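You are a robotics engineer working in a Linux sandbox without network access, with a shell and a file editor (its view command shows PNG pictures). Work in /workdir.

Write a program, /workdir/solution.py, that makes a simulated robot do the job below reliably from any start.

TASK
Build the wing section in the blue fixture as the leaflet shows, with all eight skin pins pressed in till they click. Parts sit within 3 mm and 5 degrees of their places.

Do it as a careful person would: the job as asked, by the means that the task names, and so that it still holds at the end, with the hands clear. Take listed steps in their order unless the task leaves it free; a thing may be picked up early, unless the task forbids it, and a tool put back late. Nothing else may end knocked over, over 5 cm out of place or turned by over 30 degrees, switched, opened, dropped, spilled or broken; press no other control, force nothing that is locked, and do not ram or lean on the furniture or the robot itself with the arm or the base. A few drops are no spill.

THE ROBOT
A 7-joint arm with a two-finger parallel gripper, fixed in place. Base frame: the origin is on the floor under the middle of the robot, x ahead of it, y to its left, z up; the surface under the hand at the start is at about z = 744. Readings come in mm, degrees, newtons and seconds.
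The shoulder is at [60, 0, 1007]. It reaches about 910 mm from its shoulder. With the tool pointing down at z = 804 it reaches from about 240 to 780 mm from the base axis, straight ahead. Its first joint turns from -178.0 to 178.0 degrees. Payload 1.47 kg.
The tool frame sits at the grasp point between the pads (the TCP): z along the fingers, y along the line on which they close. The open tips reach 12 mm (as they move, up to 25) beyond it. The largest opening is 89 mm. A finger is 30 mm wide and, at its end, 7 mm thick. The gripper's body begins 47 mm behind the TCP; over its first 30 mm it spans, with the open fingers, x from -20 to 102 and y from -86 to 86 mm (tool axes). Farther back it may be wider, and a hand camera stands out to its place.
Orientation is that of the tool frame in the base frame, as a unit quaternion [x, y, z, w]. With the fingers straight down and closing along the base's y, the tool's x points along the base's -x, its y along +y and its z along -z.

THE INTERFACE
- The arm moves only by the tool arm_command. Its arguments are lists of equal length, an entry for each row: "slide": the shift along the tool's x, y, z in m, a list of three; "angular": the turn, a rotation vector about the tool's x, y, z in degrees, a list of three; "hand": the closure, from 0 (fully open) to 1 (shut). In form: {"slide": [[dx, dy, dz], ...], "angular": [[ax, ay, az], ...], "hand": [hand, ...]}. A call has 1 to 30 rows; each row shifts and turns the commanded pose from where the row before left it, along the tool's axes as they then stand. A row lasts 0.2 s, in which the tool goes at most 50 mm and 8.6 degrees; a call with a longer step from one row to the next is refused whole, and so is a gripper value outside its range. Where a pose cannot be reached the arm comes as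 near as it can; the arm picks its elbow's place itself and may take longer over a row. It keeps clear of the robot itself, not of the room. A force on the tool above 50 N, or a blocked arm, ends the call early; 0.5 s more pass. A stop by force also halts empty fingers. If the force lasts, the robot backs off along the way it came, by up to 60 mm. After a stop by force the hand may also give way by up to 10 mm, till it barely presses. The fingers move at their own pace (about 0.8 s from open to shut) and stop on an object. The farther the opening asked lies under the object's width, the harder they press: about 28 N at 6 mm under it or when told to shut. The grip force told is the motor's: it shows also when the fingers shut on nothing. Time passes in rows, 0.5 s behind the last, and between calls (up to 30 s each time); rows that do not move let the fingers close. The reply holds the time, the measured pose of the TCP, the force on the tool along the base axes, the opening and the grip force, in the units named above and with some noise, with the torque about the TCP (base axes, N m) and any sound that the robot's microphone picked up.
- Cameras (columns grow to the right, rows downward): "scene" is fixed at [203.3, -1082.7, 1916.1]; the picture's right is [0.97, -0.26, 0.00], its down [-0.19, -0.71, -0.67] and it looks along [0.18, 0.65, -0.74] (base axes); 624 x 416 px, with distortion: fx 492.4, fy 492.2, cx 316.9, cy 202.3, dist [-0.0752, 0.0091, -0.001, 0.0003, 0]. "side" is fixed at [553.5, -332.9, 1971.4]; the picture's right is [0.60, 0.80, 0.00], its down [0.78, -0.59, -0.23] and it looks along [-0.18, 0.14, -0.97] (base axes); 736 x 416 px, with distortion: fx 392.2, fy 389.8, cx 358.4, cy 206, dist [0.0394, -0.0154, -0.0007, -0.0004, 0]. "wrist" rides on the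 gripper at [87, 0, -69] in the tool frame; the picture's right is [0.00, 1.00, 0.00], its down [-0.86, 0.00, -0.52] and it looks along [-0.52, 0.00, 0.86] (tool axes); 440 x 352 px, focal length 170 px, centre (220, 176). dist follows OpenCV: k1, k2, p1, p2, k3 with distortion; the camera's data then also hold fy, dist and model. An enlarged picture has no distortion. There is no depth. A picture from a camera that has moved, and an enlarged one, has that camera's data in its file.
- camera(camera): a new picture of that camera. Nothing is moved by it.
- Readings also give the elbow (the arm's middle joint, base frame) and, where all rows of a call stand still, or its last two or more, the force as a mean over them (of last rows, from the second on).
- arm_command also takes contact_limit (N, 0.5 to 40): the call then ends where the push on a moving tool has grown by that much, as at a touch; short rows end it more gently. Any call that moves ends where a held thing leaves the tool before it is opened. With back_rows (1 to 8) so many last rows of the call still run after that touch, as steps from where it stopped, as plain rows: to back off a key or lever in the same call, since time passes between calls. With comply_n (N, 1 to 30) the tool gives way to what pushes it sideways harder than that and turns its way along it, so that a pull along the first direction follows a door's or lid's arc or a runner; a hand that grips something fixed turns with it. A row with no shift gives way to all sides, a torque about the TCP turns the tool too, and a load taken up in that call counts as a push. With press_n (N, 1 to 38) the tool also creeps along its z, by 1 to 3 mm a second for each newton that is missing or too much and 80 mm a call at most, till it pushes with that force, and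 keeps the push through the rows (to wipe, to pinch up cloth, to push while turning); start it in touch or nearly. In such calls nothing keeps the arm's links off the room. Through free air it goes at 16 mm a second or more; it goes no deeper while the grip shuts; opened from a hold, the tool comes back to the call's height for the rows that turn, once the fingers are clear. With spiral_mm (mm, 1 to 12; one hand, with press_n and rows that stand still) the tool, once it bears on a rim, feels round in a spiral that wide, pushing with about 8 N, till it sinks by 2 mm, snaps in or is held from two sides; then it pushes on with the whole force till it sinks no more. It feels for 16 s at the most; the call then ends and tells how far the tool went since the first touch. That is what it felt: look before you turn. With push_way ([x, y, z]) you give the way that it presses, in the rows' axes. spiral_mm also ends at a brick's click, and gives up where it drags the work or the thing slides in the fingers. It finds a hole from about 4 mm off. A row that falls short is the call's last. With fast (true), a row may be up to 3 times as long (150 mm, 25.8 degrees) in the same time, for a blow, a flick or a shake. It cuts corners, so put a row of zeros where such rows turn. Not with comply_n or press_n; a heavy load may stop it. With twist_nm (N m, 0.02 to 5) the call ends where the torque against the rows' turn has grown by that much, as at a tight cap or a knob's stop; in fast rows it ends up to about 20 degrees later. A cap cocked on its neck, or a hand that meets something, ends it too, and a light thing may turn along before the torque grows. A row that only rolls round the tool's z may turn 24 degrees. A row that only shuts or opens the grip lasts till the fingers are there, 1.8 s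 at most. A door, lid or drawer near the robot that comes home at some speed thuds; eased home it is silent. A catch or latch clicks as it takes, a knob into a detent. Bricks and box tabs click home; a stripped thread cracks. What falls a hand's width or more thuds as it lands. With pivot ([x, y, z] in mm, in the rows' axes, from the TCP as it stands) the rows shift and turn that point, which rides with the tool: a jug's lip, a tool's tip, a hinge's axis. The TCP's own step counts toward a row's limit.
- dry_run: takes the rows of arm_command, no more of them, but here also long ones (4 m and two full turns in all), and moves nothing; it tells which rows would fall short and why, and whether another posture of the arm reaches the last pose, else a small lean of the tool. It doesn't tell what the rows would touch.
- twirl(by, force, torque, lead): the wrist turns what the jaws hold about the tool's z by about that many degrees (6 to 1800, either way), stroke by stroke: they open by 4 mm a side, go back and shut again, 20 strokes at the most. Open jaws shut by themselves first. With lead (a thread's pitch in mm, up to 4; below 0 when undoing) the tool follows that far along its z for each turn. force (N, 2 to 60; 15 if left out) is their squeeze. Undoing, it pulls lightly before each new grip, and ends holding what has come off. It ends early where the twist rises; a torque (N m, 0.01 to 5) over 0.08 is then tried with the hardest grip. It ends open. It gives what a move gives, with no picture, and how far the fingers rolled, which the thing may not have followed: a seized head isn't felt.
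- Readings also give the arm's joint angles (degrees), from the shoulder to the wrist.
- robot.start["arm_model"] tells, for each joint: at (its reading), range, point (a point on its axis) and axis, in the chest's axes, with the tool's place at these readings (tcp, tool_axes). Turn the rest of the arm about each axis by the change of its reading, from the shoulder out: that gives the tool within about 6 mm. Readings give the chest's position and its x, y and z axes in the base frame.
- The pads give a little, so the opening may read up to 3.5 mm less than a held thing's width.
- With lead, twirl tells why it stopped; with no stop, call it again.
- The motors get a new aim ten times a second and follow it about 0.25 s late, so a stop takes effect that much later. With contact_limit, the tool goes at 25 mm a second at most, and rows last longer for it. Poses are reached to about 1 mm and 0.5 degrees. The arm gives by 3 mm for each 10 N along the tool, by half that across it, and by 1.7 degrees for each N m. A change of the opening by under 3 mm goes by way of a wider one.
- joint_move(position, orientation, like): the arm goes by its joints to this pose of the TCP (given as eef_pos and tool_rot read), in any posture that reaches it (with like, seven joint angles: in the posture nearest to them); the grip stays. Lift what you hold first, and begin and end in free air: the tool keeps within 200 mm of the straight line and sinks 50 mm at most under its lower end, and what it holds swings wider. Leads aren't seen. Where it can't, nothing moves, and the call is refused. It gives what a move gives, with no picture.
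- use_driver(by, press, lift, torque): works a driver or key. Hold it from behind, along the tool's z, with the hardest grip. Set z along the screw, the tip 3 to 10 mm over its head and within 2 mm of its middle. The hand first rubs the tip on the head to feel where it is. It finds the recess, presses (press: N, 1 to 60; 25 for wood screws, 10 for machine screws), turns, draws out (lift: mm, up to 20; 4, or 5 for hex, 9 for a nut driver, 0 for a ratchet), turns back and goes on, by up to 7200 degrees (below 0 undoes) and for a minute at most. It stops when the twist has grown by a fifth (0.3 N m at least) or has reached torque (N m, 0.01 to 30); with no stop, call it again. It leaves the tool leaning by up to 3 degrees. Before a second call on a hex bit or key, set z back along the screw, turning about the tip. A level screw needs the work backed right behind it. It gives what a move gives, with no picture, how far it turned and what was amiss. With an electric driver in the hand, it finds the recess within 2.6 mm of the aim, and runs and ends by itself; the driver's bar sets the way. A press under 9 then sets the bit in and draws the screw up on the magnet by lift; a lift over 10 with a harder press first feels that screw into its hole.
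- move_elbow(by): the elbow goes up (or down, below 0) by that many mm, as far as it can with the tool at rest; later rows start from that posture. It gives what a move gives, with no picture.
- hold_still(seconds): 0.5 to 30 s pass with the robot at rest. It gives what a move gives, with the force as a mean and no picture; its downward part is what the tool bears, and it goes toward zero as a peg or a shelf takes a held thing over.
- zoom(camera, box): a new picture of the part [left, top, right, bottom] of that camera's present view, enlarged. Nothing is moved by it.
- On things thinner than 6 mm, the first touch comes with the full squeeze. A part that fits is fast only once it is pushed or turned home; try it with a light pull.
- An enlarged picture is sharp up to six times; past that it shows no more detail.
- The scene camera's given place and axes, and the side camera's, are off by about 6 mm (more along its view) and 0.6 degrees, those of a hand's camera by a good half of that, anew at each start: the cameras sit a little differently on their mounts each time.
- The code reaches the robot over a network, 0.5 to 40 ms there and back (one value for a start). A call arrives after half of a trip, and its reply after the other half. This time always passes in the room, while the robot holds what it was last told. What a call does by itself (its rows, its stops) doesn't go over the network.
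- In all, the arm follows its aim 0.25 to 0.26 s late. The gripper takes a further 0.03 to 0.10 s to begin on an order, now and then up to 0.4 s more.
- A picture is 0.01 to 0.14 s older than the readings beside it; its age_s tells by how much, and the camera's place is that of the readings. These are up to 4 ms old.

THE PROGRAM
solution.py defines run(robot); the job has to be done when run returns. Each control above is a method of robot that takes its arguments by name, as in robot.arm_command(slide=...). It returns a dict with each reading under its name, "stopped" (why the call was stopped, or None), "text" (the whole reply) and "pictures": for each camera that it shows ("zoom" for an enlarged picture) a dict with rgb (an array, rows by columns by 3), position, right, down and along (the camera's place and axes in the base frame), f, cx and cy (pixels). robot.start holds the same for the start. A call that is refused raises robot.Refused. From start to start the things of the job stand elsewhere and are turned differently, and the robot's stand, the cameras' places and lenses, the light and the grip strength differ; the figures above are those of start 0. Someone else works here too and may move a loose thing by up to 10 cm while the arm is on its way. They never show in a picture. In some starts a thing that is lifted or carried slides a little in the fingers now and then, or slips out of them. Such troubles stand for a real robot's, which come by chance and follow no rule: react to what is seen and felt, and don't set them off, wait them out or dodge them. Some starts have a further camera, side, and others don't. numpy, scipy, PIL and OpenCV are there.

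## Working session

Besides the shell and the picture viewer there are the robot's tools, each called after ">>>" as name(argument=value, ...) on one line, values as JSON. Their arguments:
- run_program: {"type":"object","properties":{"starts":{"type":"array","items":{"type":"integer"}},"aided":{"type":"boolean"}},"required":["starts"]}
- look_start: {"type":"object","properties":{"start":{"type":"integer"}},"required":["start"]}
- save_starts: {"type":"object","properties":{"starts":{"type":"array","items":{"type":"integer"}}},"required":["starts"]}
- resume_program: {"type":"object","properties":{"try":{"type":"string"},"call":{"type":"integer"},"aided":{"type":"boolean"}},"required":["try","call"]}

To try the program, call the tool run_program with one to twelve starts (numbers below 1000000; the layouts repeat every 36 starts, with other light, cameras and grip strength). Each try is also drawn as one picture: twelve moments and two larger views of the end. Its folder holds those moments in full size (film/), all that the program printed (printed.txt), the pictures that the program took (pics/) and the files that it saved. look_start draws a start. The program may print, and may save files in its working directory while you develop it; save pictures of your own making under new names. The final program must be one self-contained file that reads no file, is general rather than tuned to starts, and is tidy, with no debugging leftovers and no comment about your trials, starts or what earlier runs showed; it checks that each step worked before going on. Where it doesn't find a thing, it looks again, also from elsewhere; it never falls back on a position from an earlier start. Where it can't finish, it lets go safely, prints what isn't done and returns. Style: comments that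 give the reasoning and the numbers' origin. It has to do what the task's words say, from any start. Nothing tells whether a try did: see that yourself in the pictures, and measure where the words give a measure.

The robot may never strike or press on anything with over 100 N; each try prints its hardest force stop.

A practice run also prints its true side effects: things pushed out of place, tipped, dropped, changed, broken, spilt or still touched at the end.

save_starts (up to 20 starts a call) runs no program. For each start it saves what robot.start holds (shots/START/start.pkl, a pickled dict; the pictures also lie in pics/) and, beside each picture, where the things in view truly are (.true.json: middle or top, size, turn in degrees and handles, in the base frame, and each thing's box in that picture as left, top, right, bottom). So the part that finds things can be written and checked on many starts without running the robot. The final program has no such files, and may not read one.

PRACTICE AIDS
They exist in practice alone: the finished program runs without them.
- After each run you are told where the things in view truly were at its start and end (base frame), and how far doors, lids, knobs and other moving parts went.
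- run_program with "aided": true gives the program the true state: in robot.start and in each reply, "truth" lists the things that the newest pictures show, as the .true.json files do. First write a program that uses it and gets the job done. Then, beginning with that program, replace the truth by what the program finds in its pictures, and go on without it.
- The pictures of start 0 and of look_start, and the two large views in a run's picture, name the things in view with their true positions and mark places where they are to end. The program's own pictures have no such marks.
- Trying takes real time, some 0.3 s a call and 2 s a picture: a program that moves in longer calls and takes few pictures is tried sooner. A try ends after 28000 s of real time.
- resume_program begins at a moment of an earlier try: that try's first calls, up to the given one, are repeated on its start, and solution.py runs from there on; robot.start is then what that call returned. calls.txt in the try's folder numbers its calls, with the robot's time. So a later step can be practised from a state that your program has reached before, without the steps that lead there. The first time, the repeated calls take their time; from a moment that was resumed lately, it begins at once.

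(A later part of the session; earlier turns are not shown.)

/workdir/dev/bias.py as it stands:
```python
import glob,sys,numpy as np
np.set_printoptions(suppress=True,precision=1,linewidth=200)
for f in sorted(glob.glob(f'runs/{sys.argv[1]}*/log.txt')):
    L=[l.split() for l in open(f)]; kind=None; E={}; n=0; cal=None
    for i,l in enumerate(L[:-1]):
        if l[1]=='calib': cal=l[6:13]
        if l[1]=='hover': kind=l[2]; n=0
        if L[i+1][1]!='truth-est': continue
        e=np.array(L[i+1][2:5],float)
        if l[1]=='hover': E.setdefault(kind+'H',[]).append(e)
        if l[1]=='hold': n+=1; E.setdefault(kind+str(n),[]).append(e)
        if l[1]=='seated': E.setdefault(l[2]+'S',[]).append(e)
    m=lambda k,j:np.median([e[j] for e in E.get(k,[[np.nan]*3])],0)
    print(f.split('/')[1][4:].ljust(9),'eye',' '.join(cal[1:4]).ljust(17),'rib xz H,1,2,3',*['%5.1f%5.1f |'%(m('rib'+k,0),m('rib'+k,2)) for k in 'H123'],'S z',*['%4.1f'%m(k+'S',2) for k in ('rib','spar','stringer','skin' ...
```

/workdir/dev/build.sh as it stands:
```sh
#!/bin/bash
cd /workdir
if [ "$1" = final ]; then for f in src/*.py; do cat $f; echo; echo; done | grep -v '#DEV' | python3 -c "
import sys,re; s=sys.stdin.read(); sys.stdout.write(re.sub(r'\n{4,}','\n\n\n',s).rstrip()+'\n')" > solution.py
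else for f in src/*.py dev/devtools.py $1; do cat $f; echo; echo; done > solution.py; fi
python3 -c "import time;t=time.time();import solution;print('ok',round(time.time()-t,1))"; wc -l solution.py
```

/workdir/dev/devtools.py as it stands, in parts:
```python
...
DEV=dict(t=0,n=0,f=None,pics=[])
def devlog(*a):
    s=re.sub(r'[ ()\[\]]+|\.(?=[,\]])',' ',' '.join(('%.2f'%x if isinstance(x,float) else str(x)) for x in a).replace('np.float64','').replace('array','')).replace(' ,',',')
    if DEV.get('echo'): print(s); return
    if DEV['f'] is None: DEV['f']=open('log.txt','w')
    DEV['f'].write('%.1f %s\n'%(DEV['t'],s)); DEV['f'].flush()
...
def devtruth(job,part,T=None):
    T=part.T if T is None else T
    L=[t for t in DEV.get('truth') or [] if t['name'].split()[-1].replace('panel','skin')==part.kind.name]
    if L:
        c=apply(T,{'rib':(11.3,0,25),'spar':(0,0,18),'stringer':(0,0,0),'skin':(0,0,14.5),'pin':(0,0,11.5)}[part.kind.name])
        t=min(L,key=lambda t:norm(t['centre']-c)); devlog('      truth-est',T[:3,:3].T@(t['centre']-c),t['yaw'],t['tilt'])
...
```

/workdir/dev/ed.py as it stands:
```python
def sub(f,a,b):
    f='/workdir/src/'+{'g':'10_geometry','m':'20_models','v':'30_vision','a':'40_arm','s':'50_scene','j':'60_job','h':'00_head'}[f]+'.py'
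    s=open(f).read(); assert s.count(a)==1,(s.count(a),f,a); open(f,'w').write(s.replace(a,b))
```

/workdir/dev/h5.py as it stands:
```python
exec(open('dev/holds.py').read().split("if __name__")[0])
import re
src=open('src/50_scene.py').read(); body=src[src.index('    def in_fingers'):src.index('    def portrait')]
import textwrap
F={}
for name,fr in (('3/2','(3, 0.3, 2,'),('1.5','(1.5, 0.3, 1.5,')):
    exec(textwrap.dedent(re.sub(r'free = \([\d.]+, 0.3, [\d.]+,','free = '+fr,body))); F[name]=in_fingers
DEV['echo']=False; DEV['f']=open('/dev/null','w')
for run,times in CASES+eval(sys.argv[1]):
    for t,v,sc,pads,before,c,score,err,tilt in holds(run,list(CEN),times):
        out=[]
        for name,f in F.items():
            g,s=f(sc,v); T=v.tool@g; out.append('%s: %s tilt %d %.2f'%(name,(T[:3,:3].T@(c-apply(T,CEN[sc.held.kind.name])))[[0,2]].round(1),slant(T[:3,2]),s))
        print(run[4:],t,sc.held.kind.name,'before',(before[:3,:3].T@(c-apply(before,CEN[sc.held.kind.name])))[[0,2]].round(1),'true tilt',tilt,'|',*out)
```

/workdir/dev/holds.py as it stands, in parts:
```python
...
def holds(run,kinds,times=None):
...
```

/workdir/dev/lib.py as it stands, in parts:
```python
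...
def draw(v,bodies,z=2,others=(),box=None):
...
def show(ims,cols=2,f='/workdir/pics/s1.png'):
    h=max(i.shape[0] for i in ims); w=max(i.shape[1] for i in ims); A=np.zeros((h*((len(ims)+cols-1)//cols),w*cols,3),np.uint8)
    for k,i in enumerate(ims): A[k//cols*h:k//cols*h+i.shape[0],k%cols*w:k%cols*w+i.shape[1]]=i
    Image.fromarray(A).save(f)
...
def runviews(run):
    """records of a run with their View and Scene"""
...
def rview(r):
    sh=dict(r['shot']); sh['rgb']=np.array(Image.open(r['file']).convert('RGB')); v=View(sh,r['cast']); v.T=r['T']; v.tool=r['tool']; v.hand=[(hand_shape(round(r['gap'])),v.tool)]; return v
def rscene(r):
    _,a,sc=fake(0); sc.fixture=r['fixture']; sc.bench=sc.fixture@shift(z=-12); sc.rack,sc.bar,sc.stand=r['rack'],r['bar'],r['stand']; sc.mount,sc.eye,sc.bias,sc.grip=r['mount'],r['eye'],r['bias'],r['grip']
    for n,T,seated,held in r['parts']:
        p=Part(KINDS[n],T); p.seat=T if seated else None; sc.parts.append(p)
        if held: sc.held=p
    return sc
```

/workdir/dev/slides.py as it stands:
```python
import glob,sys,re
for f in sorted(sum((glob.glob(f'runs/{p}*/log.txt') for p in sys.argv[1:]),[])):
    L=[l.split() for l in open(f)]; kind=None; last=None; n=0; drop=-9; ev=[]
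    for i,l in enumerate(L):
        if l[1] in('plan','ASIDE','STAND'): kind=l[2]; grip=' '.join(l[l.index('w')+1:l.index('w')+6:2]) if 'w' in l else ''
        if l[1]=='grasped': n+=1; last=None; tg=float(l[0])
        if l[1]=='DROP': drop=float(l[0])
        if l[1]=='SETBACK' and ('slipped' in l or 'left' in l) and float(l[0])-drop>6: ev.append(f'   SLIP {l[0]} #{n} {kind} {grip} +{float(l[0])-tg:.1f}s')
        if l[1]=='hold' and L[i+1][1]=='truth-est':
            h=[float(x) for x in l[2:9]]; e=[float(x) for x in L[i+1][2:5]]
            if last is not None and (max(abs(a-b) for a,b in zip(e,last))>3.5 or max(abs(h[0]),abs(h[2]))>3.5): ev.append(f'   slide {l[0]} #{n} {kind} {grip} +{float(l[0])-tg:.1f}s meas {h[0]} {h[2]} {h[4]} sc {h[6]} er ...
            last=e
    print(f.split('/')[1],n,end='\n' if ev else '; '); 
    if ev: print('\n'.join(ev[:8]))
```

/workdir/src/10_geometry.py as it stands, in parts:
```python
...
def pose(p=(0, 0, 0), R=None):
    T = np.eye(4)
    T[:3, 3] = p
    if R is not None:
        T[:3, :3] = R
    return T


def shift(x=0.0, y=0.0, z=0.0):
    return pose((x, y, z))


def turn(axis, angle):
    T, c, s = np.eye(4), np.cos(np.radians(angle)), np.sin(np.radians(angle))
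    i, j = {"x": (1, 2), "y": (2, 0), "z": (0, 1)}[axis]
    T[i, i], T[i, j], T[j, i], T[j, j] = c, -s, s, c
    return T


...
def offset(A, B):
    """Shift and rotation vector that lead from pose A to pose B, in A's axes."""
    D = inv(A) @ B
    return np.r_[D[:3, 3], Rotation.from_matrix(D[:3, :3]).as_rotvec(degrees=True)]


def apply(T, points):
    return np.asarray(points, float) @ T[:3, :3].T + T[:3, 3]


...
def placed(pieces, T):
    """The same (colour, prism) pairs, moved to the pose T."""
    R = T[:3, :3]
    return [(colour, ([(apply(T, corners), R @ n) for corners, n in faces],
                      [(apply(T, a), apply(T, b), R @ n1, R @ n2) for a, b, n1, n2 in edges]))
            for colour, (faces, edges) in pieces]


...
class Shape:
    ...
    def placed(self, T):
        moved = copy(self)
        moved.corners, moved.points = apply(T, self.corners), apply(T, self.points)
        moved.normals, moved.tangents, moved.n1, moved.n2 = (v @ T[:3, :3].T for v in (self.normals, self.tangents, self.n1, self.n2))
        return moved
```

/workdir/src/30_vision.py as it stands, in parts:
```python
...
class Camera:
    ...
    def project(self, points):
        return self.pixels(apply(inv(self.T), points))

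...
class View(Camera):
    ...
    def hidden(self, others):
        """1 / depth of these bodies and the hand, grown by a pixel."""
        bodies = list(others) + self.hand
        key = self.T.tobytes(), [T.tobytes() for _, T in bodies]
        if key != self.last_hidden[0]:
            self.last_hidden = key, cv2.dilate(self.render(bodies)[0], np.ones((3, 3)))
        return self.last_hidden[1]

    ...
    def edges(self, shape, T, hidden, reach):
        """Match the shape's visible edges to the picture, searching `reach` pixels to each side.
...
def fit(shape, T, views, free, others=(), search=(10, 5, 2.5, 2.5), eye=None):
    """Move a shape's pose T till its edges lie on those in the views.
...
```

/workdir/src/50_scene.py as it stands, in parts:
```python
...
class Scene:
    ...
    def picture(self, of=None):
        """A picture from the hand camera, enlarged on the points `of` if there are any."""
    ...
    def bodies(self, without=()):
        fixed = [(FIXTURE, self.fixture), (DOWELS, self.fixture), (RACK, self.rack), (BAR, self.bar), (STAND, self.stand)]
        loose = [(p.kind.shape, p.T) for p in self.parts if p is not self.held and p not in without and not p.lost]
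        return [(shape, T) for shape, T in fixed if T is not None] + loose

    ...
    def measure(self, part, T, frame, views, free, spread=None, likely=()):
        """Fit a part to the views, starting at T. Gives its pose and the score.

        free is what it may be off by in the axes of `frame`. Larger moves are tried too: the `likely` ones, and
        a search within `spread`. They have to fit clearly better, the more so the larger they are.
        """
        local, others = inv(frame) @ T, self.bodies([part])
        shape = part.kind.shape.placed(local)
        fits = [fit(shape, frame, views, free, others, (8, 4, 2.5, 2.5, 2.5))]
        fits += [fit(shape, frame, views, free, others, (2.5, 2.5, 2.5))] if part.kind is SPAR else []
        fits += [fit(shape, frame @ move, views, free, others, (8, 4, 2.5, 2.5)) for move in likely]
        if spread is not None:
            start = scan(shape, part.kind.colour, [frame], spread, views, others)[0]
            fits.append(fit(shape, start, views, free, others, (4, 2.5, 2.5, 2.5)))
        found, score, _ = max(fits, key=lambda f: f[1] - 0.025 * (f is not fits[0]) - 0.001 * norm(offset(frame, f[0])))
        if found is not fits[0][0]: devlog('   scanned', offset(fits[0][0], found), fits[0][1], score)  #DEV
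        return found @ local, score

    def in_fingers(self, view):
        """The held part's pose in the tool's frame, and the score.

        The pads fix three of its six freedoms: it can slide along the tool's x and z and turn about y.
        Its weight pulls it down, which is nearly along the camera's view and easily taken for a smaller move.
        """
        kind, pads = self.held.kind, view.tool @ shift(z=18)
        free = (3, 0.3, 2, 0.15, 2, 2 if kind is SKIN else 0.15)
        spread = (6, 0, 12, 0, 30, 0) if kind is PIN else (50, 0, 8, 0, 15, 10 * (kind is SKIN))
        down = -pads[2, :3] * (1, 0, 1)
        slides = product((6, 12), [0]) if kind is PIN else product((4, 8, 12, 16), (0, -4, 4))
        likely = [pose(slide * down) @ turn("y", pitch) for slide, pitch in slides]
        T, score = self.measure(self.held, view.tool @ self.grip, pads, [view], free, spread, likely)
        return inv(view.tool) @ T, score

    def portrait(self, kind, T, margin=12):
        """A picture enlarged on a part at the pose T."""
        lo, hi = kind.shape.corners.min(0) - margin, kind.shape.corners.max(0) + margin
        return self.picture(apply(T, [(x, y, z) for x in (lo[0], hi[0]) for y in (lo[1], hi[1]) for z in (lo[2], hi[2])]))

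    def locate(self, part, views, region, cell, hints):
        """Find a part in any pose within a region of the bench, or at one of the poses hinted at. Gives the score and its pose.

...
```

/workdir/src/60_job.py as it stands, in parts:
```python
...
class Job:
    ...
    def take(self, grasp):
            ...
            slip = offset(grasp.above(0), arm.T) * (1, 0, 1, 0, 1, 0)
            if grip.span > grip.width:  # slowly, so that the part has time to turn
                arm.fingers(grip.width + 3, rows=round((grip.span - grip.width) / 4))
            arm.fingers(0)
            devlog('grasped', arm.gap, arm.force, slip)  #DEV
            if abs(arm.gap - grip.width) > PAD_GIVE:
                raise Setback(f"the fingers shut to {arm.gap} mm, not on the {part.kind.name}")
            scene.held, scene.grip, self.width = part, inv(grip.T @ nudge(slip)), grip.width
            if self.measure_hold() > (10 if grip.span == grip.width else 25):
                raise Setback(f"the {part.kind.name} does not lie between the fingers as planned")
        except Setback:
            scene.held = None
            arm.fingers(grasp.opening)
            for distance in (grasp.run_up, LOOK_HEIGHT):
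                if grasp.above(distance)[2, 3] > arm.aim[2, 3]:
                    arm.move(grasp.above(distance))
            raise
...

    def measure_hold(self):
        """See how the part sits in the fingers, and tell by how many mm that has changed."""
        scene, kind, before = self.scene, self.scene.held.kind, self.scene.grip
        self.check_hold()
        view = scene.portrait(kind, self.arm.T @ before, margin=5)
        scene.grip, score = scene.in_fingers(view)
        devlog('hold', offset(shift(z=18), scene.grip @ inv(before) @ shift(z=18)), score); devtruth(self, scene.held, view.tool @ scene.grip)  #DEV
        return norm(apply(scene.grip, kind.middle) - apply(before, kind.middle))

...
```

```bash
cd /workdir; dev/build.sh; export OMP_NUM_THREADS=1 OPENBLAS_NUM_THREADS=1; python3 dev/h5.py "[('017_start157',(188.9,)),('017_start41',(100.3,108.8,193.2,197.8)),('017_start55',(70.2,)),('017_start158',(346.2,))]"; python3 dev/slides.py 017 | cut -c1-120 | grep -v "slide.*pin.*err .[-0-9.]*, [-0-9.]*, -6[0-9]" | tail -8
```

```text
ok 1.8
1905 solution.py
start17 88.3 rib before [ 1.4 -4.4] true tilt 3 | 3/2: [ 1. -0.] tilt 2 0.91 1.5: [ 1. -0.] tilt 2 0.91
start37 109.1 rib before [-1.3 -2.2] true tilt 0 | 3/2: [ 0.6 -0.7] tilt 0 0.91 1.5: [-1.2 -1.8] tilt 0 0.89
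start44 159.7 rib before [-1.4 -6.1] true tilt 19 | 3/2: [13.  -1.4] tilt 6 0.71 1.5: [13.3 -2.1] tilt 7 0.73
start44 238.9 rib before [ -0.1 -14.3] true tilt 0 | 3/2: [0.5 0.3] tilt 0 0.91 1.5: [0.5 0.3] tilt 0 0.91
start48 241.3 rib before [  2.4 -16.9] true tilt 0 | 3/2: [-0.  -0.1] tilt 0 0.89 1.5: [ 1.1 -2.3] tilt 2 0.88
start48 258.8 rib before [ 1.  -6.7] true tilt 0 | 3/2: [-0.1  0.2] tilt 0 0.92 1.5: [-0.1 -0.1] tilt 0 0.92
start49 318.0 rib before [ 0.8 -0.5] true tilt 0 | 3/2: [ 0.8 -0.6] tilt 0 0.92 1.5: [ 0.8 -0.6] tilt 0 0.92
start49 339.1 rib before [1.9 0.4] true tilt 1 | 3/2: [ 0.9 -1. ] tilt 0 0.89 1.5: [ 1.8 -0.3] tilt 0 0.89
start49 344.8 rib before [ 0.6 -0.9] true tilt 0 | 3/2: [ 0.7 -1.3] tilt 0 0.92 1.5: [ 0.7 -1.2] tilt 0 0.92
start49 348.6 rib before [  2.1 -11.2] true tilt 1 | 3/2: [ 1.3 -0.4] tilt 0 0.93 1.5: [ 1.4 -0.3] tilt 0 0.93
start49 350.7 rib before [  2.5 -11.1] true tilt 0 | 3/2: [ 0.9 -0.4] tilt 0 0.91 1.5: [ 1.4 -0.2] tilt 0 0.91
start157 188.9 rib before [ 0.4 -5.2] true tilt 4 | 3/2: [-0.5 -4.1] tilt 1 0.87 1.5: [-0.4 -4.1] tilt 1 0.85
start41 100.3 rib before [ 0.3 -5.2] true tilt 3 | 3/2: [-0.  -5.4] tilt 0 0.82 1.5: [ 0.  -5.2] tilt 0 0.83
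start41 108.8 rib before [ 1.8 -6.3] true tilt 0 | 3/2: [ 0.5 -1.2] tilt 0 0.88 1.5: [ 0.2 -3.9] tilt 1 0.88
start41 193.2 rib before [ 0.8 -0.4] true tilt 0 | 3/2: [-1.5 -1.9] tilt 0 0.85 1.5: [-0.5 -1.1] tilt 0 0.85
start41 197.8 rib before [-2.3 -2. ] true tilt 3 | 3/2: [-3.  -2.9] tilt 1 0.85 1.5: [-2.7 -2.7] tilt 1 0.86
start55 70.2 rib before [  1.6 -18.5] true tilt 3 | 3/2: [-0.  -2.9] tilt 0 0.90 1.5: [ 0.7 -7.1] tilt 1 0.89
start158 346.2 skin before [ 0.2 -6. ] true tilt 0 | 3/2: [ 0.2 -0.5] tilt 0 0.92 1.5: [ 0.2 -0.5] tilt 0 0.92
   SLIP 543.6 #14 pin 12 0 0 +7.5s
017_start55 20
   slide 70.2 #1 rib 6 0 0 +5.6s meas 0.62 18.07 2.53 sc 0.91 err [0.56, 0.26, 0.11] tilt 3
   SLIP 571.6 #16 pin 12 0 0 +5.8s
017_start80 18
   SLIP 104.0 #2 rib 6 0 0 +8.5s
   slide 432.7 #11 pin 12 0 0 +10.0s meas -0.55 0.57 0.68 sc 0.58 err [-378.59, -369.73, -112.02] tilt 0
   slide 467.6 #12 pin 12 0 0 +10.2s meas -0.18 0.24 0.42 sc 0.56 err [-370.55, -378.12, -111.46] tilt 0
```

```bash
cd /workdir; export OMP_NUM_THREADS=1 OPENBLAS_NUM_THREADS=1; cat > /tmp/t.py <<'EOF'
exec(open('dev/holds.py').read().split("if __name__")[0])
ims=[]; DEV['f']=open('/dev/null','w')
for t,v,sc,pads,before,c,score,err,tilt in holds('017_start41',['rib'],(188.1,193.2,197.8)):
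    g,s=sc.in_fingers(v); print(t,v.f,DEV['bloom'])
    ims.append(draw(v,[(RIB.shape,v.tool@g)],2.5,sc.bodies([sc.held]),(130,0,310,352)))
show(ims,3)
EOF
python3 /tmp/t.py
```

```text
188.1 174.7 -0.02517129338546225Traceback (most recent call last):
  File "/tmp/t.py", line 5, in <module>
    ims.append(draw(v,[(RIB.shape,v.tool@g)],2.5,sc.bodies([sc.held]),(130,0,310,352)))
               ~~~~^^^^^^^^^^^^^^^^^^^^^^^^^^^^^^^^^^^^^^^^^^^^^^^^^^^^^^^^^^^^^^^^^^^
  File "<string>", line 15, in draw
TypeError: slice indices must be integers or None or have an __index__ method
```

View /workdir/pics/s1.png

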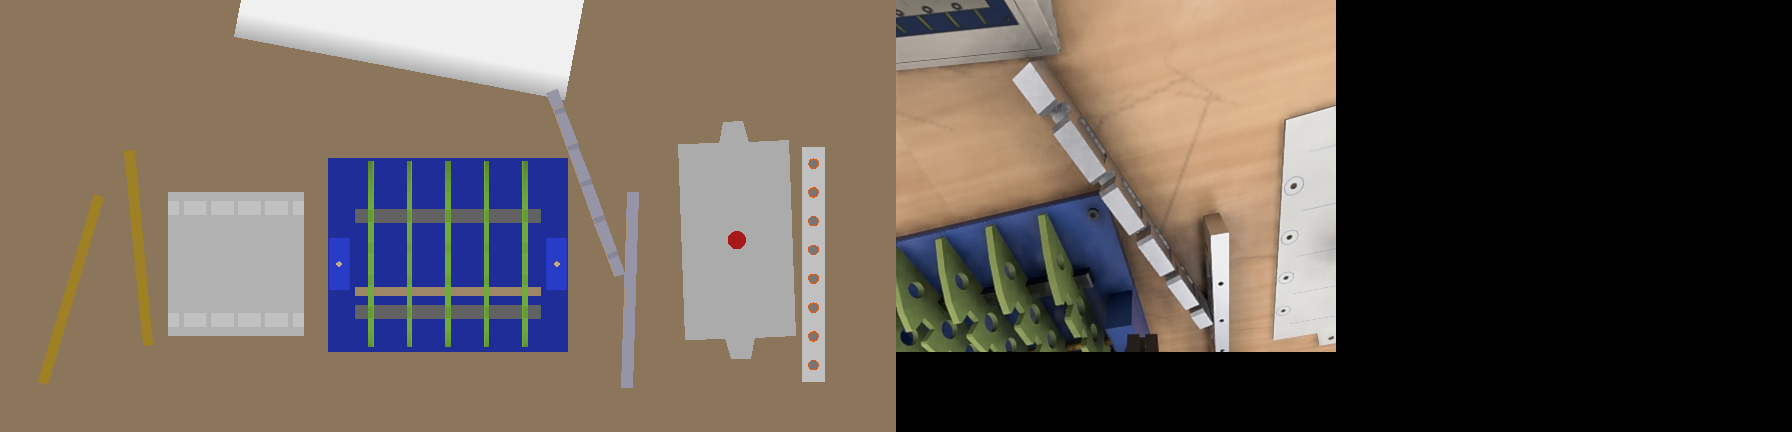

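```bash
cd /workdir; export OMP_NUM_THREADS=1 OPENBLAS_NUM_THREADS=1; sed -i 's/,2.5,sc/,2,sc/' /tmp/t.py; python3 /tmp/t.py
```

```text
188.1 174.7 -0.02517129338546225
193.2 174.3 -0.1310727113373851
197.8 174.8 -0.04912413755907306
```

View /workdir/pics/s1.png

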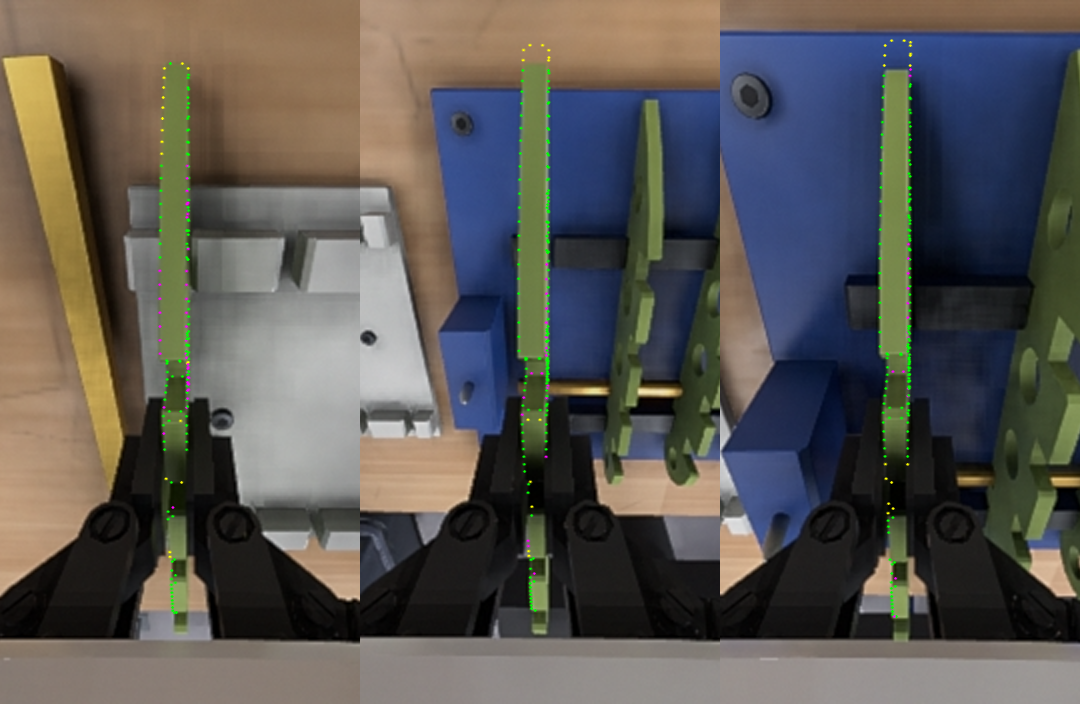

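```bash
cd /workdir; export OMP_NUM_THREADS=1 OPENBLAS_NUM_THREADS=1; cat > /tmp/t.py <<'EOF'
exec(open('dev/holds.py').read().split("if __name__")[0])
ims=[]; DEV['f']=open('/dev/null','w')
for t,v,sc,pads,before,c,score,err,tilt in holds('017_start41',['rib'],(193.2,)):
    local=inv(pads)@before; shape=RIB.shape.placed(local); others=sc.bodies([sc.held])
    for search in ((8,),(8,4),(8,4,2.5),(8,4,2.5,2.5,2.5),(2.5,2.5)):
        f,s,_=fit(shape,pads,[v],(3,.3,2,.15,2,.15),others,search); print(search,offset(pads,f),round(s,2),round(DEV['bloom'],2))
    for reach in (8,2.5):
        k,n,found,w=v.edges(shape,pads,v.hidden(others),reach); uv=v.project(apply(pads,shape.points[k])); e=np.sum(n*(found-uv),1); P=RIB.shape.points[k]
        cross=abs(RIB.shape.tangents[k][:,1])>.9
        print(reach,len(k),[(P[i,[0,2]].round().tolist(),round(float(e[i]*np.sign(n[i,1])),1),round(float(w[i]),1)) for i in np.flatnonzero(cross)])
        for side in (1,-1):
            m=~cross&(n[:,0]*side>0)&(w>.2); print(side,[(x,round(float(np.median(e[m&(abs(P[:,0]-x)<15)])),2),int((m&(abs(P[:,0]-x)<15)).sum())) for x in range(115,-100,-30) if (m&(abs(P[:,0]-x)<15)).any()])
EOF
python3 /tmp/t.py
```

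```text
(8,) [-0.36 -0.15 -1.06 -0.02 -0.81  0.1 ] 0.79 0.25
(8, 4) [-0.63 -0.13 -1.13 -0.03 -0.38  0.1 ] 0.82 0.14
(8, 4, 2.5) [ 1.15  0.15 -1.55  0.01  0.51  0.08] 0.84 0.19
(8, 4, 2.5, 2.5, 2.5) [ 2.2   0.16 -1.67  0.01  0.91  0.11] 0.85 0.14
(2.5, 2.5) [ 2.07  0.14 -1.56  0.01  0.86  0.12] 0.84 0.14
8 100 [([128.0, 5.0], 1.7, 1.0), ([128.0, 5.0], 1.7, 1.0), ([68.0, 48.0], -7.5, 0.0), ([68.0, 48.0], 1.9, 0.4), ([28.0, 50.0], -8.0, 0.0), ([-12.0, 50.0], -7.5, 0.0), ([-51.0, 50.0], -7.5, 0.0)]
1 [(115, -0.48, 9), (85, 0.25, 10), (55, 0.22, 15), (25, 0.07, 6)]
-1 [(115, -0.3, 12), (85, 0.76, 12), (55, 1.16, 12), (-5, 0.42, 4), (-35, 1.8, 11), (-65, 1.67, 1)]
2.5 174 [([128.0, 5.0], 0.6, 0.4), ([128.0, 5.0], 0.8, 0.3), ([69.0, 50.0], -0.9, 1.0), ([69.0, 50.0], -0.8, 1.0), ([68.0, 48.0], -1.3, 1.0), ([68.0, 48.0], -1.2, 1.0), ([52.0, 32.0], 0.1, 1.0), ([52.0, 32.0], 0.1, 0.8), ([52.0, 48.0], -0.0, 1.0), ([52.0, 48.0], 0.1, 0.8), ([51.0, 50.0], 0.1, 0.0), ([51.0, 50.0], 1.2, 0.0), ([28.0, 50.0], 0.6, 0.0), ([14.0, 38.0], 0.9, 0.0), ([14.0, 48.0], 1.0, 0.1), ([12.0, 50.0], -0.3, 1.0), ([-12.0, 50.0], -0.0, 1.0), ([-26.0, 48.0], 0.9, 1.0), ([-28.0, 50.0], -0.1, 1.0), ([-51.0, 50.0], -0.4, 1.0)]
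1 [(115, 0.55, 21), (85, 0.74, 32), (55, 0.57, 40), (25, 0.43, 8)]
-1 [(115, 0.3, 11), (85, 0.54, 12), (55, 0.53, 10), (25, -0.1, 1), (-5, 1.65, 2), (-35, 0.41, 11), (-65, 0.89, 1)]
```

```bash
cd /workdir; cat > /tmp/e1.py <<'EOF'
exec(open('dev/ed.py').read())
sub('s','''        a search within `spread`. They have to fit clearly better, the more so the larger they are.
''','''        a search within `spread`. They have to fit clearly better, the more so the larger they are.
        Where moves are listed, the first fit stands for there having been none.
''')
sub('s','''        fits = [fit(shape, frame, views, free, others, (8, 4, 2.5, 2.5, 2.5))]
''','''        fits = [fit(shape, frame, views, np.minimum(free, 0.5) if likely else free, others, (8, 4, 2.5, 2.5, 2.5))]
''')
sub('s','''    def in_fingers(self, view):
''','''    def in_fingers(self, closely):
''')
sub('s','''        kind, pads = self.held.kind, view.tool @ shift(z=18)
''','''        kind = self.held.kind
        view = self.portrait(kind, self.arm.T @ self.grip, margin=5)
        pads = view.tool @ shift(z=18)
''')
sub('s','''        slides = product((6, 12), [0]) if kind is PIN else product((4, 8, 12, 16), (0, -4, 4))
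        likely = [pose(slide * down) @ turn("y", pitch) for slide, pitch in slides]
        T, score = self.measure(self.held, view.tool @ self.grip, pads, [view], free, spread, likely)
        return inv(view.tool) @ T, score
''','''        slides = product((6, 12), [0]) if kind is PIN else product((4, 8, 12, 16), (0, -4, 4))
        likely = [np.eye(4)] + [pose(slide * down) @ turn("y", pitch) for slide, pitch in slides]
        T, score = self.measure(self.held, view.tool @ self.grip, pads, [view], free, spread, likely)
        if closely and kind is RIB:  # seen edge-on, only its ends and notches tell how it hangs: enlarge it, a third at a time
            devlog('   wide', offset(pads, T @ inv(view.tool @ self.grip) @ pads), score); devtruth(self, self.held, T)  #DEV
            points = apply(T, kind.shape.points)
            rows = np.clip(view.project(points)[:, 1], 0, view.h)
            cuts = np.linspace(rows.min(), rows.max(), 4)
            views = [self.picture(points[(a <= rows) & (rows <= b)]) for a, b in zip(cuts, cuts[1:])]
            T, score = self.measure(self.held, T, pads, views, free, None, likely[:4])
        return inv(view.tool) @ T, score
''')
sub('j','''    def measure_hold(self):
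''','''    def measure_hold(self, closely=True):
''')
sub('j','''        view = scene.portrait(kind, self.arm.T @ before, margin=5)
        scene.grip, score = scene.in_fingers(view)
''','''        scene.grip, score = scene.in_fingers(closely)
''')
sub('j','devtruth(self, scene.held, view.tool @ scene.grip)','devtruth(self, scene.held, self.arm.T @ scene.grip)')
sub('j','if self.measure_hold() > (10','if self.measure_hold(closely=False) > (10')
EOF
python3 /tmp/e1.py; echo "DROP.update(last='rib')" > dev/x_ribs.py; dev/build.sh dev/x_ribs.py
```

```text
ok 2.0
1917 solution.py
```

>>> run_program(starts=[41,48,157,55], aided=true)

```text
start 41: the program ran to its end; ended at 208 s after 154 calls; force stops 0; side effects: none; picture: runs/018_start41/film.png
truly, at the start (base frame, mm): wing rib middle [552.0, 388.0, 773.0], turned -90.0 degrees; wing rib middle [552.0, 354.0, 773.0], turned -90.0 degrees; wing rib middle [552.0, 320.0, 773.0], turned -90.0 degrees; wing rib middle [552.0, 286.0, 773.0], turned -90.0 degrees; wing rib middle [552.0, 252.0, 773.0], turned -90.0 degrees; wing spar middle [570.0, -141.0, 758.0], turned 0.0 degrees; stringer middle [548.0, 421.0, 746.0], turned 2.0 degrees; wing spar middle [494.0, -191.0, 758.0], turned -174.0 degrees; stringer middle [688.0, 507.0, 746.0], turned 176.0 degrees; skin panel middle [523.0, -304.0, 754.0], turned -1.0 degrees; skin pin middle [424.0, -402.0, 771.0], turned 0.0 degrees; skin pin middle [460.0, -402.0, 771.0], turned 0.0 degrees; skin pin middle [496.0, -402.0, 771.0], turned 0.0 degrees; skin pin middle [532.0, -402.0, 771.0], turned 0.0 degrees; skin pin middle [568.0, -402.0, 771.0], turned 0.0 degrees; skin pin middle [604.0, -402.0, 771.0], turned 0.0 degrees
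truly, at the end (base frame, mm): wing rib middle [562.0, 151.0, 777.0], turned -90.0 degrees; wing rib middle [562.0, 103.0, 777.0], turned -90.0 degrees; wing rib middle [562.0, 55.0, 777.0], turned -90.0 degrees; wing rib middle [562.0, 7.0, 777.0], turned -90.0 degrees; wing rib middle [562.0, -41.0, 777.0], turned -90.0 degrees; wing spar middle [570.0, -141.0, 758.0], turned 0.0 degrees; stringer middle [548.0, 421.0, 746.0], turned 2.0 degrees; wing spar middle [494.0, -191.0, 758.0], turned -174.0 degrees; stringer middle [688.0, 507.0, 746.0], turned 176.0 degrees; skin panel middle [523.0, -304.0, 754.0], turned -1.0 degrees; skin pin middle [424.0, -402.0, 771.0], turned 0.0 degrees; skin pin middle [460.0, -402.0, 771.0], turned 0.0 degrees; skin pin middle [496.0, -402.0, 771.0], turned 0.0 degrees; skin pin middle [532.0, -402.0, 771.0], turned 0.0 degrees; skin pin middle [568.0, -402.0, 771.0], turned 0.0 degrees; skin pin middle [604.0, -402.0, 771.0], turned 0.0 degrees
Not in place: 2 x spar, 2 x stringer, 1 x skin, 8 x pin

start 48: the program ran to its end; ended at 209 s after 154 calls; force stops 0; side effects: none; picture: runs/018_start48/film.png
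truly, at the start (base frame, mm): wing rib middle [116.0, 594.0, 773.0], turned -45.0 degrees; wing rib middle [140.0, 570.0, 773.0], turned -45.0 degrees; wing rib middle [165.0, 546.0, 773.0], turned -45.0 degrees; wing rib middle [189.0, 522.0, 773.0], turned -45.0 degrees; wing rib middle [213.0, 498.0, 773.0], turned -45.0 degrees; wing spar middle [497.0, 253.0, 758.0], turned 37.0 degrees; stringer middle [91.0, 645.0, 746.0], turned 50.0 degrees; wing spar middle [489.0, 173.0, 758.0], turned 43.0 degrees; stringer middle [-5.0, 668.0, 746.0], turned -152.0 degrees; skin panel middle [627.0, 123.0, 754.0], turned 47.0 degrees; skin pin middle [584.0, -55.0, 771.0], turned 45.0 degrees; skin pin middle [610.0, -30.0, 771.0], turned 45.0 degrees; skin pin middle [635.0, -4.0, 771.0], turned 45.0 degrees; skin pin middle [660.0, 21.0, 771.0], turned 45.0 degrees; skin pin middle [686.0, 47.0, 771.0], turned 45.0 degrees; skin pin middle [711.0, 72.0, 771.0], turned 45.0 degrees
truly, at the end (base frame, mm): wing rib middle [292.0, 434.0, 777.0], turned -45.0 degrees; wing rib middle [325.0, 400.0, 777.0], turned -45.0 degrees; wing rib middle [359.0, 366.0, 777.0], turned -45.0 degrees; wing rib middle [393.0, 332.0, 777.0], turned -45.0 degrees; wing rib middle [427.0, 297.0, 777.0], turned -45.0 degrees; wing spar middle [497.0, 253.0, 758.0], turned 37.0 degrees; stringer middle [91.0, 645.0, 746.0], turned 50.0 degrees; wing spar middle [489.0, 173.0, 758.0], turned 43.0 degrees; stringer middle [-5.0, 668.0, 746.0], turned -152.0 degrees; skin panel middle [627.0, 123.0, 754.0], turned 47.0 degrees; skin pin middle [584.0, -55.0, 771.0], turned 45.0 degrees; skin pin middle [610.0, -30.0, 771.0], turned 45.0 degrees; skin pin middle [635.0, -4.0, 771.0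], turned 45.0 degrees; skin pin middle [660.0, 21.0, 771.0], turned 45.0 degrees; skin pin middle [686.0, 47.0, 771.0], turned 45.0 degrees; skin pin middle [711.0, 72.0, 771.0], turned 45.0 degrees
Not in place: 2 x spar, 2 x stringer, 1 x skin, 8 x pin

start 157: the program ran to its end; ended at 263 s after 175 calls; force stops 0; side effects: none; picture: runs/018_start157/film.png
truly, at the start (base frame, mm): wing rib middle [502.0, 438.0, 773.0], turned -90.0 degrees; wing rib middle [502.0, 404.0, 773.0], turned -90.0 degrees; wing rib middle [502.0, 370.0, 773.0], turned -90.0 degrees; wing rib middle [502.0, 336.0, 773.0], turned -90.0 degrees; wing rib middle [502.0, 302.0, 773.0], turned -90.0 degrees; wing spar middle [560.0, -74.0, 758.0], turned 12.0 degrees; stringer middle [486.0, 484.0, 746.0], turned 0.0 degrees; wing spar middle [500.0, -129.0, 758.0], turned 0.0 degrees; stringer middle [438.0, 565.0, 746.0], turned 154.0 degrees; skin panel middle [522.0, -239.0, 754.0], turned 4.0 degrees; skin pin middle [374.0, -352.0, 771.0], turned 0.0 degrees; skin pin middle [410.0, -352.0, 771.0], turned 0.0 degrees; skin pin middle [446.0, -352.0, 771.0], turned 0.0 degrees; skin pin middle [482.0, -352.0, 771.0], turned 0.0 degrees; skin pin middle [518.0, -352.0, 771.0], turned 0.0 degrees; skin pin middle [554.0, -352.0, 771.0], turned 0.0 degrees
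truly, at the end (base frame, mm): wing rib middle [512.0, 201.0, 777.0], turned -90.0 degrees; wing rib middle [512.0, 153.0, 777.0], turned -90.0 degrees; wing rib middle [513.0, 105.0, 777.0], turned -90.0 degrees; wing rib middle [513.0, 57.0, 777.0], turned -90.0 degrees; wing rib middle [513.0, 9.0, 777.0], turned -90.0 degrees; wing spar middle [560.0, -74.0, 758.0], turned 12.0 degrees; stringer middle [486.0, 484.0, 746.0], turned 0.0 degrees; wing spar middle [500.0, -129.0, 758.0], turned 0.0 degrees; stringer middle [438.0, 565.0, 746.0], turned 154.0 degrees; skin panel middle [522.0, -239.0, 754.0], turned 4.0 degrees; skin pin middle [374.0, -352.0, 771.0], turned 0.0 degrees; skin pin middle [410.0, -352.0, 771.0], turned 0.0 degrees; skin pin middle [446.0, -352.0, 771.0], turned 0.0 degrees; skin pin middle [482.0, -352.0, 771.0], turned 0.0 degrees; skin pin middle [518.0, -352.0, 771.0], turned 0.0 degrees; skin pin middle [554.0, -352.0, 771.0], turned 0.0 degrees
Trying again: the rib slipped out of the fingers
Not in place: 2 x spar, 2 x stringer, 1 x skin, 8 x pin

start 55: the program ran to its end; ended at 282 s after 199 calls; force stops 0; side effects: none; picture: runs/018_start55/film.png
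truly, at the start (base frame, mm): wing rib middle [452.0, 388.0, 773.0], turned -90.0 degrees; wing rib middle [452.0, 354.0, 773.0], turned -90.0 degrees; wing rib middle [452.0, 320.0, 773.0], turned -90.0 degrees; wing rib middle [452.0, 286.0, 773.0], turned -90.0 degrees; wing rib middle [454.0, 252.0, 773.0], turned -90.0 degrees; wing spar middle [509.0, -113.0, 758.0], turned 3.0 degrees; stringer middle [506.0, 425.0, 746.0], turned 0.0 degrees; wing spar middle [472.0, -166.0, 758.0], turned -3.0 degrees; stringer middle [462.0, 525.0, 746.0], turned -7.0 degrees; skin panel middle [432.0, -289.0, 754.0], turned -5.0 degrees; skin pin middle [324.0, -402.0, 771.0], turned 0.0 degrees; skin pin middle [360.0, -402.0, 771.0], turned 0.0 degrees; skin pin middle [396.0, -402.0, 771.0], turned 0.0 degrees; skin pin middle [432.0, -402.0, 771.0], turned 0.0 degrees; skin pin middle [468.0, -402.0, 771.0], turned 0.0 degrees; skin pin middle [504.0, -402.0, 771.0], turned 0.0 degrees
truly, at the end (base frame, mm): wing rib middle [463.0, 151.0, 777.0], turned -90.0 degrees; wing rib middle [463.0, 103.0, 777.0], turned -90.0 degrees; wing rib middle [462.0, 55.0, 777.0], turned -90.0 degrees; wing rib middle [463.0, 7.0, 777.0], turned -90.0 degrees; wing rib middle [462.0, -41.0, 777.0], turned -90.0 degrees; wing spar middle [509.0, -113.0, 758.0], turned 3.0 degrees; stringer middle [506.0, 425.0, 746.0], turned 0.0 degrees; wing spar middle [472.0, -166.0, 758.0], turned -3.0 degrees; stringer middle [462.0, 525.0, 746.0], turned -7.0 degrees; skin panel middle [432.0, -289.0, 754.0], turned -5.0 degrees; skin pin middle [324.0, -402.0, 771.0], turned 0.0 degrees; skin pin middle [360.0, -402.0, 771.0], turned 0.0 degrees; skin pin middle [396.0, -402.0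, 771.0], turned 0.0 degrees; skin pin middle [432.0, -402.0, 771.0], turned 0.0 degrees; skin pin middle [468.0, -402.0, 771.0], turned 0.0 degrees; skin pin middle [504.0, -402.0, 771.0], turned 0.0 degrees
Trying again: the rib slipped out of the fingers
Not in place: 2 x spar, 2 x stringer, 1 x skin, 8 x pin
```

```bash
cd /workdir; python3 dev/bias.py 018 2>/dev/null | cut -c1-110; cat > dev/rh.py <<'EOF'
import sys,glob
for f in sorted(glob.glob(f'runs/{sys.argv[1]}*/log.txt')):
    L=[l.split() for l in open(f)]; s=f.split('/')[1]
    for i,l in enumerate(L[:-1]):
        if l[1]=='hover': s+='\n'
        if l[1] in('hover','wide','hold') and L[i+1][1]=='truth-est' and (l[1]!='hover' or l[2]=='rib'): t=L[i+1]; s+=' %s %4.1f %4.1f t%s %s|'%(l[1][:2],float(t[2]),float(t[4]),t[-1],l[-1][1:])
        if l[1]=='in': s+=' IN z%s'%l[6]
    print(s)
EOF
python3 dev/rh.py 018 | cut -c1-200
```

```text
start157  eye 3.32 3.44 -2.83   rib xz H,1,2,3   0.8 -0.3 |   0.7 -0.3 |   0.6 -0.4 |   0.9 -0.5 | S z -0.1  n
start41   eye 4.62 1.4 0.46     rib xz H,1,2,3   2.0  1.1 |   2.9  1.0 |   1.2 -0.5 |   1.0 -0.6 | S z  1.3  n
start48   eye 3.36 3.2 3.23     rib xz H,1,2,3   0.9  0.7 |   0.9  0.4 |   0.1 -0.1 |   0.3 -0.4 | S z  0.4  n
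start55   eye -4.47 3.03 -3.03  rib xz H,1,2,3   1.1 -0.1 |   1.8 -0.2 |   1.4  0.3 |   1.2 -0.4 | S z -0.0  n
018_start157
 ho  0.8 -0.3 t0 .95| ho  0.5 -0.6 t1 .89| wi  0.6 -0.9 t0 .88| ho  0.7 -0.7 t0 .84| wi  0.7 -0.5 t0 .90| ho  0.3 -0.5 t0 .87| IN z0.2
 ho  0.7 -0.3 t0 .95| ho  0.6 -0.2 t0 .87| wi  0.6 -0.3 t0 .88| ho  0.0 -0.3 t0 .83| wi  0.9 -0.5 t0 .90| ho  1.2 -0.4 t0 .86| IN z0.08
 ho  1.0 -0.4 t0 .96| ho  0.8 -0.3 t0 .87| wi  1.7 -0.8 t0 .87| ho  1.4 -0.4 t0 .84| wi  1.3 -0.4 t0 .92| ho  1.3 -0.5 t0 .87| IN z0.17
 ho  0.8 -0.3 t0 .94| ho  0.7 -0.3 t0 .83| wi  0.7 -0.3 t0 .87| ho  0.5 -0.1 t0 .85| wi  0.9 -0.6 t0 .92| ho  0.6 -0.5 t0 .86| IN z0.13
 ho  0.7 -0.3 t0 .91| ho  0.8 -0.3 t0 .82| wi  0.8 -0.5 t0 .86| ho  0.6 -0.6 t0 .84|
018_start41
 ho  2.0  1.2 t0 .94| ho  2.9  1.0 t0 .84| wi  0.7 -1.0 t0 .84| ho  0.0 -0.1 t0 .79| wi  1.1 -0.4 t0 .90| ho  1.0 -0.6 t0 .83| IN z0.52
 ho  1.8  1.2 t0 .96| ho  3.1  1.1 t1 .84| wi  1.3 -0.5 t0 .85| ho  1.3 -0.9 t0 .79| wi  1.5 -0.7 t0 .89| ho  1.4 -0.6 t0 .84| IN z0.5
 ho  2.1  1.1 t0 .97| ho  3.0  1.1 t1 .77| wi  1.3 -0.4 t0 .85| ho  1.3 -0.5 t0 .78| wi  0.7 -0.5 t0 .89| ho  0.8 -0.8 t0 .81| IN z0.72
 ho  2.2  1.1 t0 .95| ho  0.3 -0.9 t1 .89| wi  0.9 -0.6 t0 .86| ho  1.0 -0.7 t0 .79| wi  0.1 -1.0 t0 .91| ho  0.2 -1.1 t0 .80| IN z0.97
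 ho  2.0  1.1 t0 .94| ho  2.0  0.9 t1 .87| wi  1.3 -0.3 t0 .88| ho  1.2 -0.2 t0 .77| wi  1.0 -0.4 t0 .89| ho  1.1 -0.6 t0 .82| IN z0.49
018_start48
 ho  0.9  0.7 t0 .94| ho  0.9  0.3 t0 .88| wi  0.9  0.1 t0 .87| ho -1.3 -1.1 t0 .83| wi  0.3 -0.3 t0 .90| ho  0.3 -0.4 t0 .88| IN z0.97
 ho  1.1  0.7 t0 .94| ho  0.7  0.7 t1 .87| wi  0.2  0.6 t0 .87| ho -0.8 -2.3 t0 .82| wi  0.1 -2.1 t0 .88| ho  0.1 -2.4 t0 .87| IN z3.04
 ho  1.0  0.7 t0 .94| ho  0.2  0.3 t0 .89| wi  0.8  0.1 t0 .87| ho  1.0 -0.0 t0 .84| wi  0.4  0.5 t0 .93| ho  0.3  0.2 t0 .89| IN z0.28
 ho  0.6  0.7 t0 .90| ho  1.0  0.4 t0 .91| wi  0.4  0.3 t0 .90| ho  0.1 -0.1 t0 .87| wi  0.1 -0.2 t0 .92| ho -0.1 -0.4 t0 .89| IN z0.78
 ho  0.5  0.7 t0 .91| ho  1.3  0.7 t0 .89| wi  1.1  0.5 t0 .89| ho  0.5  0.2 t0 .86| wi  1.0  0.3 t0 .90| ho  1.2  0.1 t0 .87| IN z0.29
018_start55
 ho  1.5 -0.0 t0 .95| ho  1.8  0.1 t0 .86| wi  0.5 -1.9 t2 .87| ho  1.4  1.0 t2 .81|
 ho  1.3  0.5 t32 .90| ho  1.1  0.1 t32 .89| wi  2.1  0.3 t0 .87| ho  2.0  0.3 t0 .79| wi  1.2 -0.0 t0 .87| ho  1.1 -0.1 t0 .85| IN z1.26
 ho  1.2 -0.1 t0 .95| ho  2.1 -0.3 t0 .87| wi  1.2 -0.3 t0 .85| ho  2.6  0.5 t0 .83| wi  1.3 -0.6 t0 .92| ho  1.1 -0.4 t0 .83| IN z0.6
 ho  1.0 -0.1 t0 .95| ho  0.9 -0.4 t0 .87| wi  1.1 -0.7 t0 .85| ho  1.2 -0.7 t0 .79| wi  1.1 -0.5 t0 .84| ho  1.2 -0.5 t0 .84| IN z0.68
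 ho  1.1 -0.0 t0 .94| ho  2.0 -0.1 t0 .88| wi  1.9  0.5 t0 .83| ho  1.4  0.3 t0 .83| wi  1.6 -0.1 t0 .89| ho  1.6 -0.3 t0 .83| IN z0.49
 ho  0.9 -0.1 t0 .94| ho  1.8 -0.2 t1 .89| wi  1.2 -0.2 t0 .85| ho  1.1 -0.5 t0 .81| wi  1.2 -0.2 t0 .89| ho  1.4 -0.4 t0 .84| IN z0.61
```

```bash
cd /workdir; export OMP_NUM_THREADS=1 OPENBLAS_NUM_THREADS=1; cat > /tmp/t.py <<'EOF'
exec(open('dev/lib.py').read())
DEV['f']=open('/dev/null','w'); ims=[]
for run in ('018_start48','018_start41','018_start157'):
  L=[l.split() for l in open(f'runs/{run}/log.txt')]; R=runviews(run); n=0
  for i,l in enumerate(L):
    if l[1]!='wide': continue
    n+=1
    if n not in (1,3,5): continue
    rs=[r for r in R if float(l[0])-.06<=r['t']<=float(l[0])+8 and any(p[3] for p in r['parts'])][:4]; V=[rview(r) for r in rs]; sc=rscene(rs[0]); v=V[0]
    pads=v.tool@shift(z=18); shape=RIB.shape.placed(inv(pads)@v.tool@sc.grip); others=sc.bodies([sc.held]); out=[]
    for views in (V[:1],V[1:]):
        for free in ((.5,.3,.5,.15,.5,.15),(3,.3,2,.15,2,.15)):
            f,s,_=fit(shape,pads,views,free,others,(8,4,2.5,2.5,2.5)); out.append('%s %.2f b%.2f'%(offset(pads,f)[[0,2,4]].round(1),s,DEV['bloom']))
    print(run[4:],l[0],[round(x.f) for x in V],*out)
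    if run=='018_start48' and n==3:
        f=fit(shape,pads,V[1:],(.5,.3,.5,.15,.5,.15),others,(8,4,2.5,2.5,2.5))[0]
        ims=[draw(x,[(shape,f)],2,others,(150,0,290,352)) for x in V[1:]]
show(ims,3)
EOF
python3 /tmp/t.py
```

```text
start48 68.7 [171, 503, 508, 503] [-0.1 -0.1  0.1] 0.87 b0.32 [-0.1 -0.2  0.1] 0.87 b0.33 [0.5 0.1 0.3] 0.79 b0.49 [-0.1 -2.5  0.5] 0.81 b0.12
start48 100.3 [171, 503, 506, 500] [ 0.2 -0.1  0.1] 0.87 b0.28 [ 0.8 -0.4 -0.1] 0.88 b0.24 [ 0.5 -0.3  0.2] 0.77 b0.77 [ 1.8 -3.4 -1.7] 0.85 b0.32
start48 131.6 [171, 506, 506, 506] [ 0.3 -0.3  0.1] 0.87 b0.26 [ 0.4 -0.5 -0.1] 0.87 b0.23 [ 0.3 -0.2  0.2] 0.83 b0.48 [ 0.9 -1.9 -1. ] 0.85 b0.30
start41 67.2 [174, 508, 510, 504] [-0.1 -0.4 -0.1] 0.80 b0.31 [ 1.3 -1.6 -0.1] 0.84 b0.14 [ 0.3 -0.   0.1] 0.77 b0.71 [ 2.3 -1.5 -0.5] 0.79 b0.29
start41 98.3 [174, 510, 512, 503] [ 0.2 -0.   0.1] 0.80 b0.39 [ 1.3 -1.7 -0.1] 0.85 b0.19 [ 0.2 -0.1  0.1] 0.75 b0.39 [ 1.4 -2.   0. ] 0.79 b0.01
start41 129.6 [175, 517, 513, 510] [ 0.1 -0.1  0.1] 0.81 b0.19 [ 1.6 -1.8 -0.2] 0.85 b0.11 [ 0.3 -0.1  0.2] 0.74 b0.43 [ 2.3 -2.6  0.5] 0.75 b-0.17
start157 70.0 [175, 524, 521, 524] [ 0.   0.1 -0. ] 0.88 b0.35 [ 0.   0.2 -0. ] 0.88 b0.36 [-0.   0.2  0.1] 0.84 b0.51 [-0.   0.2  0.1] 0.84 b0.49
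start157 102.4 [176, 528, 528, 528] [ 0.2 -0.2  0.1] 0.88 b0.42 [ 0.4 -0.3  0. ] 0.88 b0.40 [ 0.5  0.2 -0. ] 0.83 b0.70 [ 1.1 -0.7 -0.4] 0.82 b0.54
start157 133.8 [176, 528, 520, 524] [0.1 0.1 0.1] 0.87 b0.34 [0.1 0.1 0.1] 0.87 b0.33 [0.2 0.3 0.1] 0.84 b0.58 [0.2 0.4 0.1] 0.84 b0.59
```

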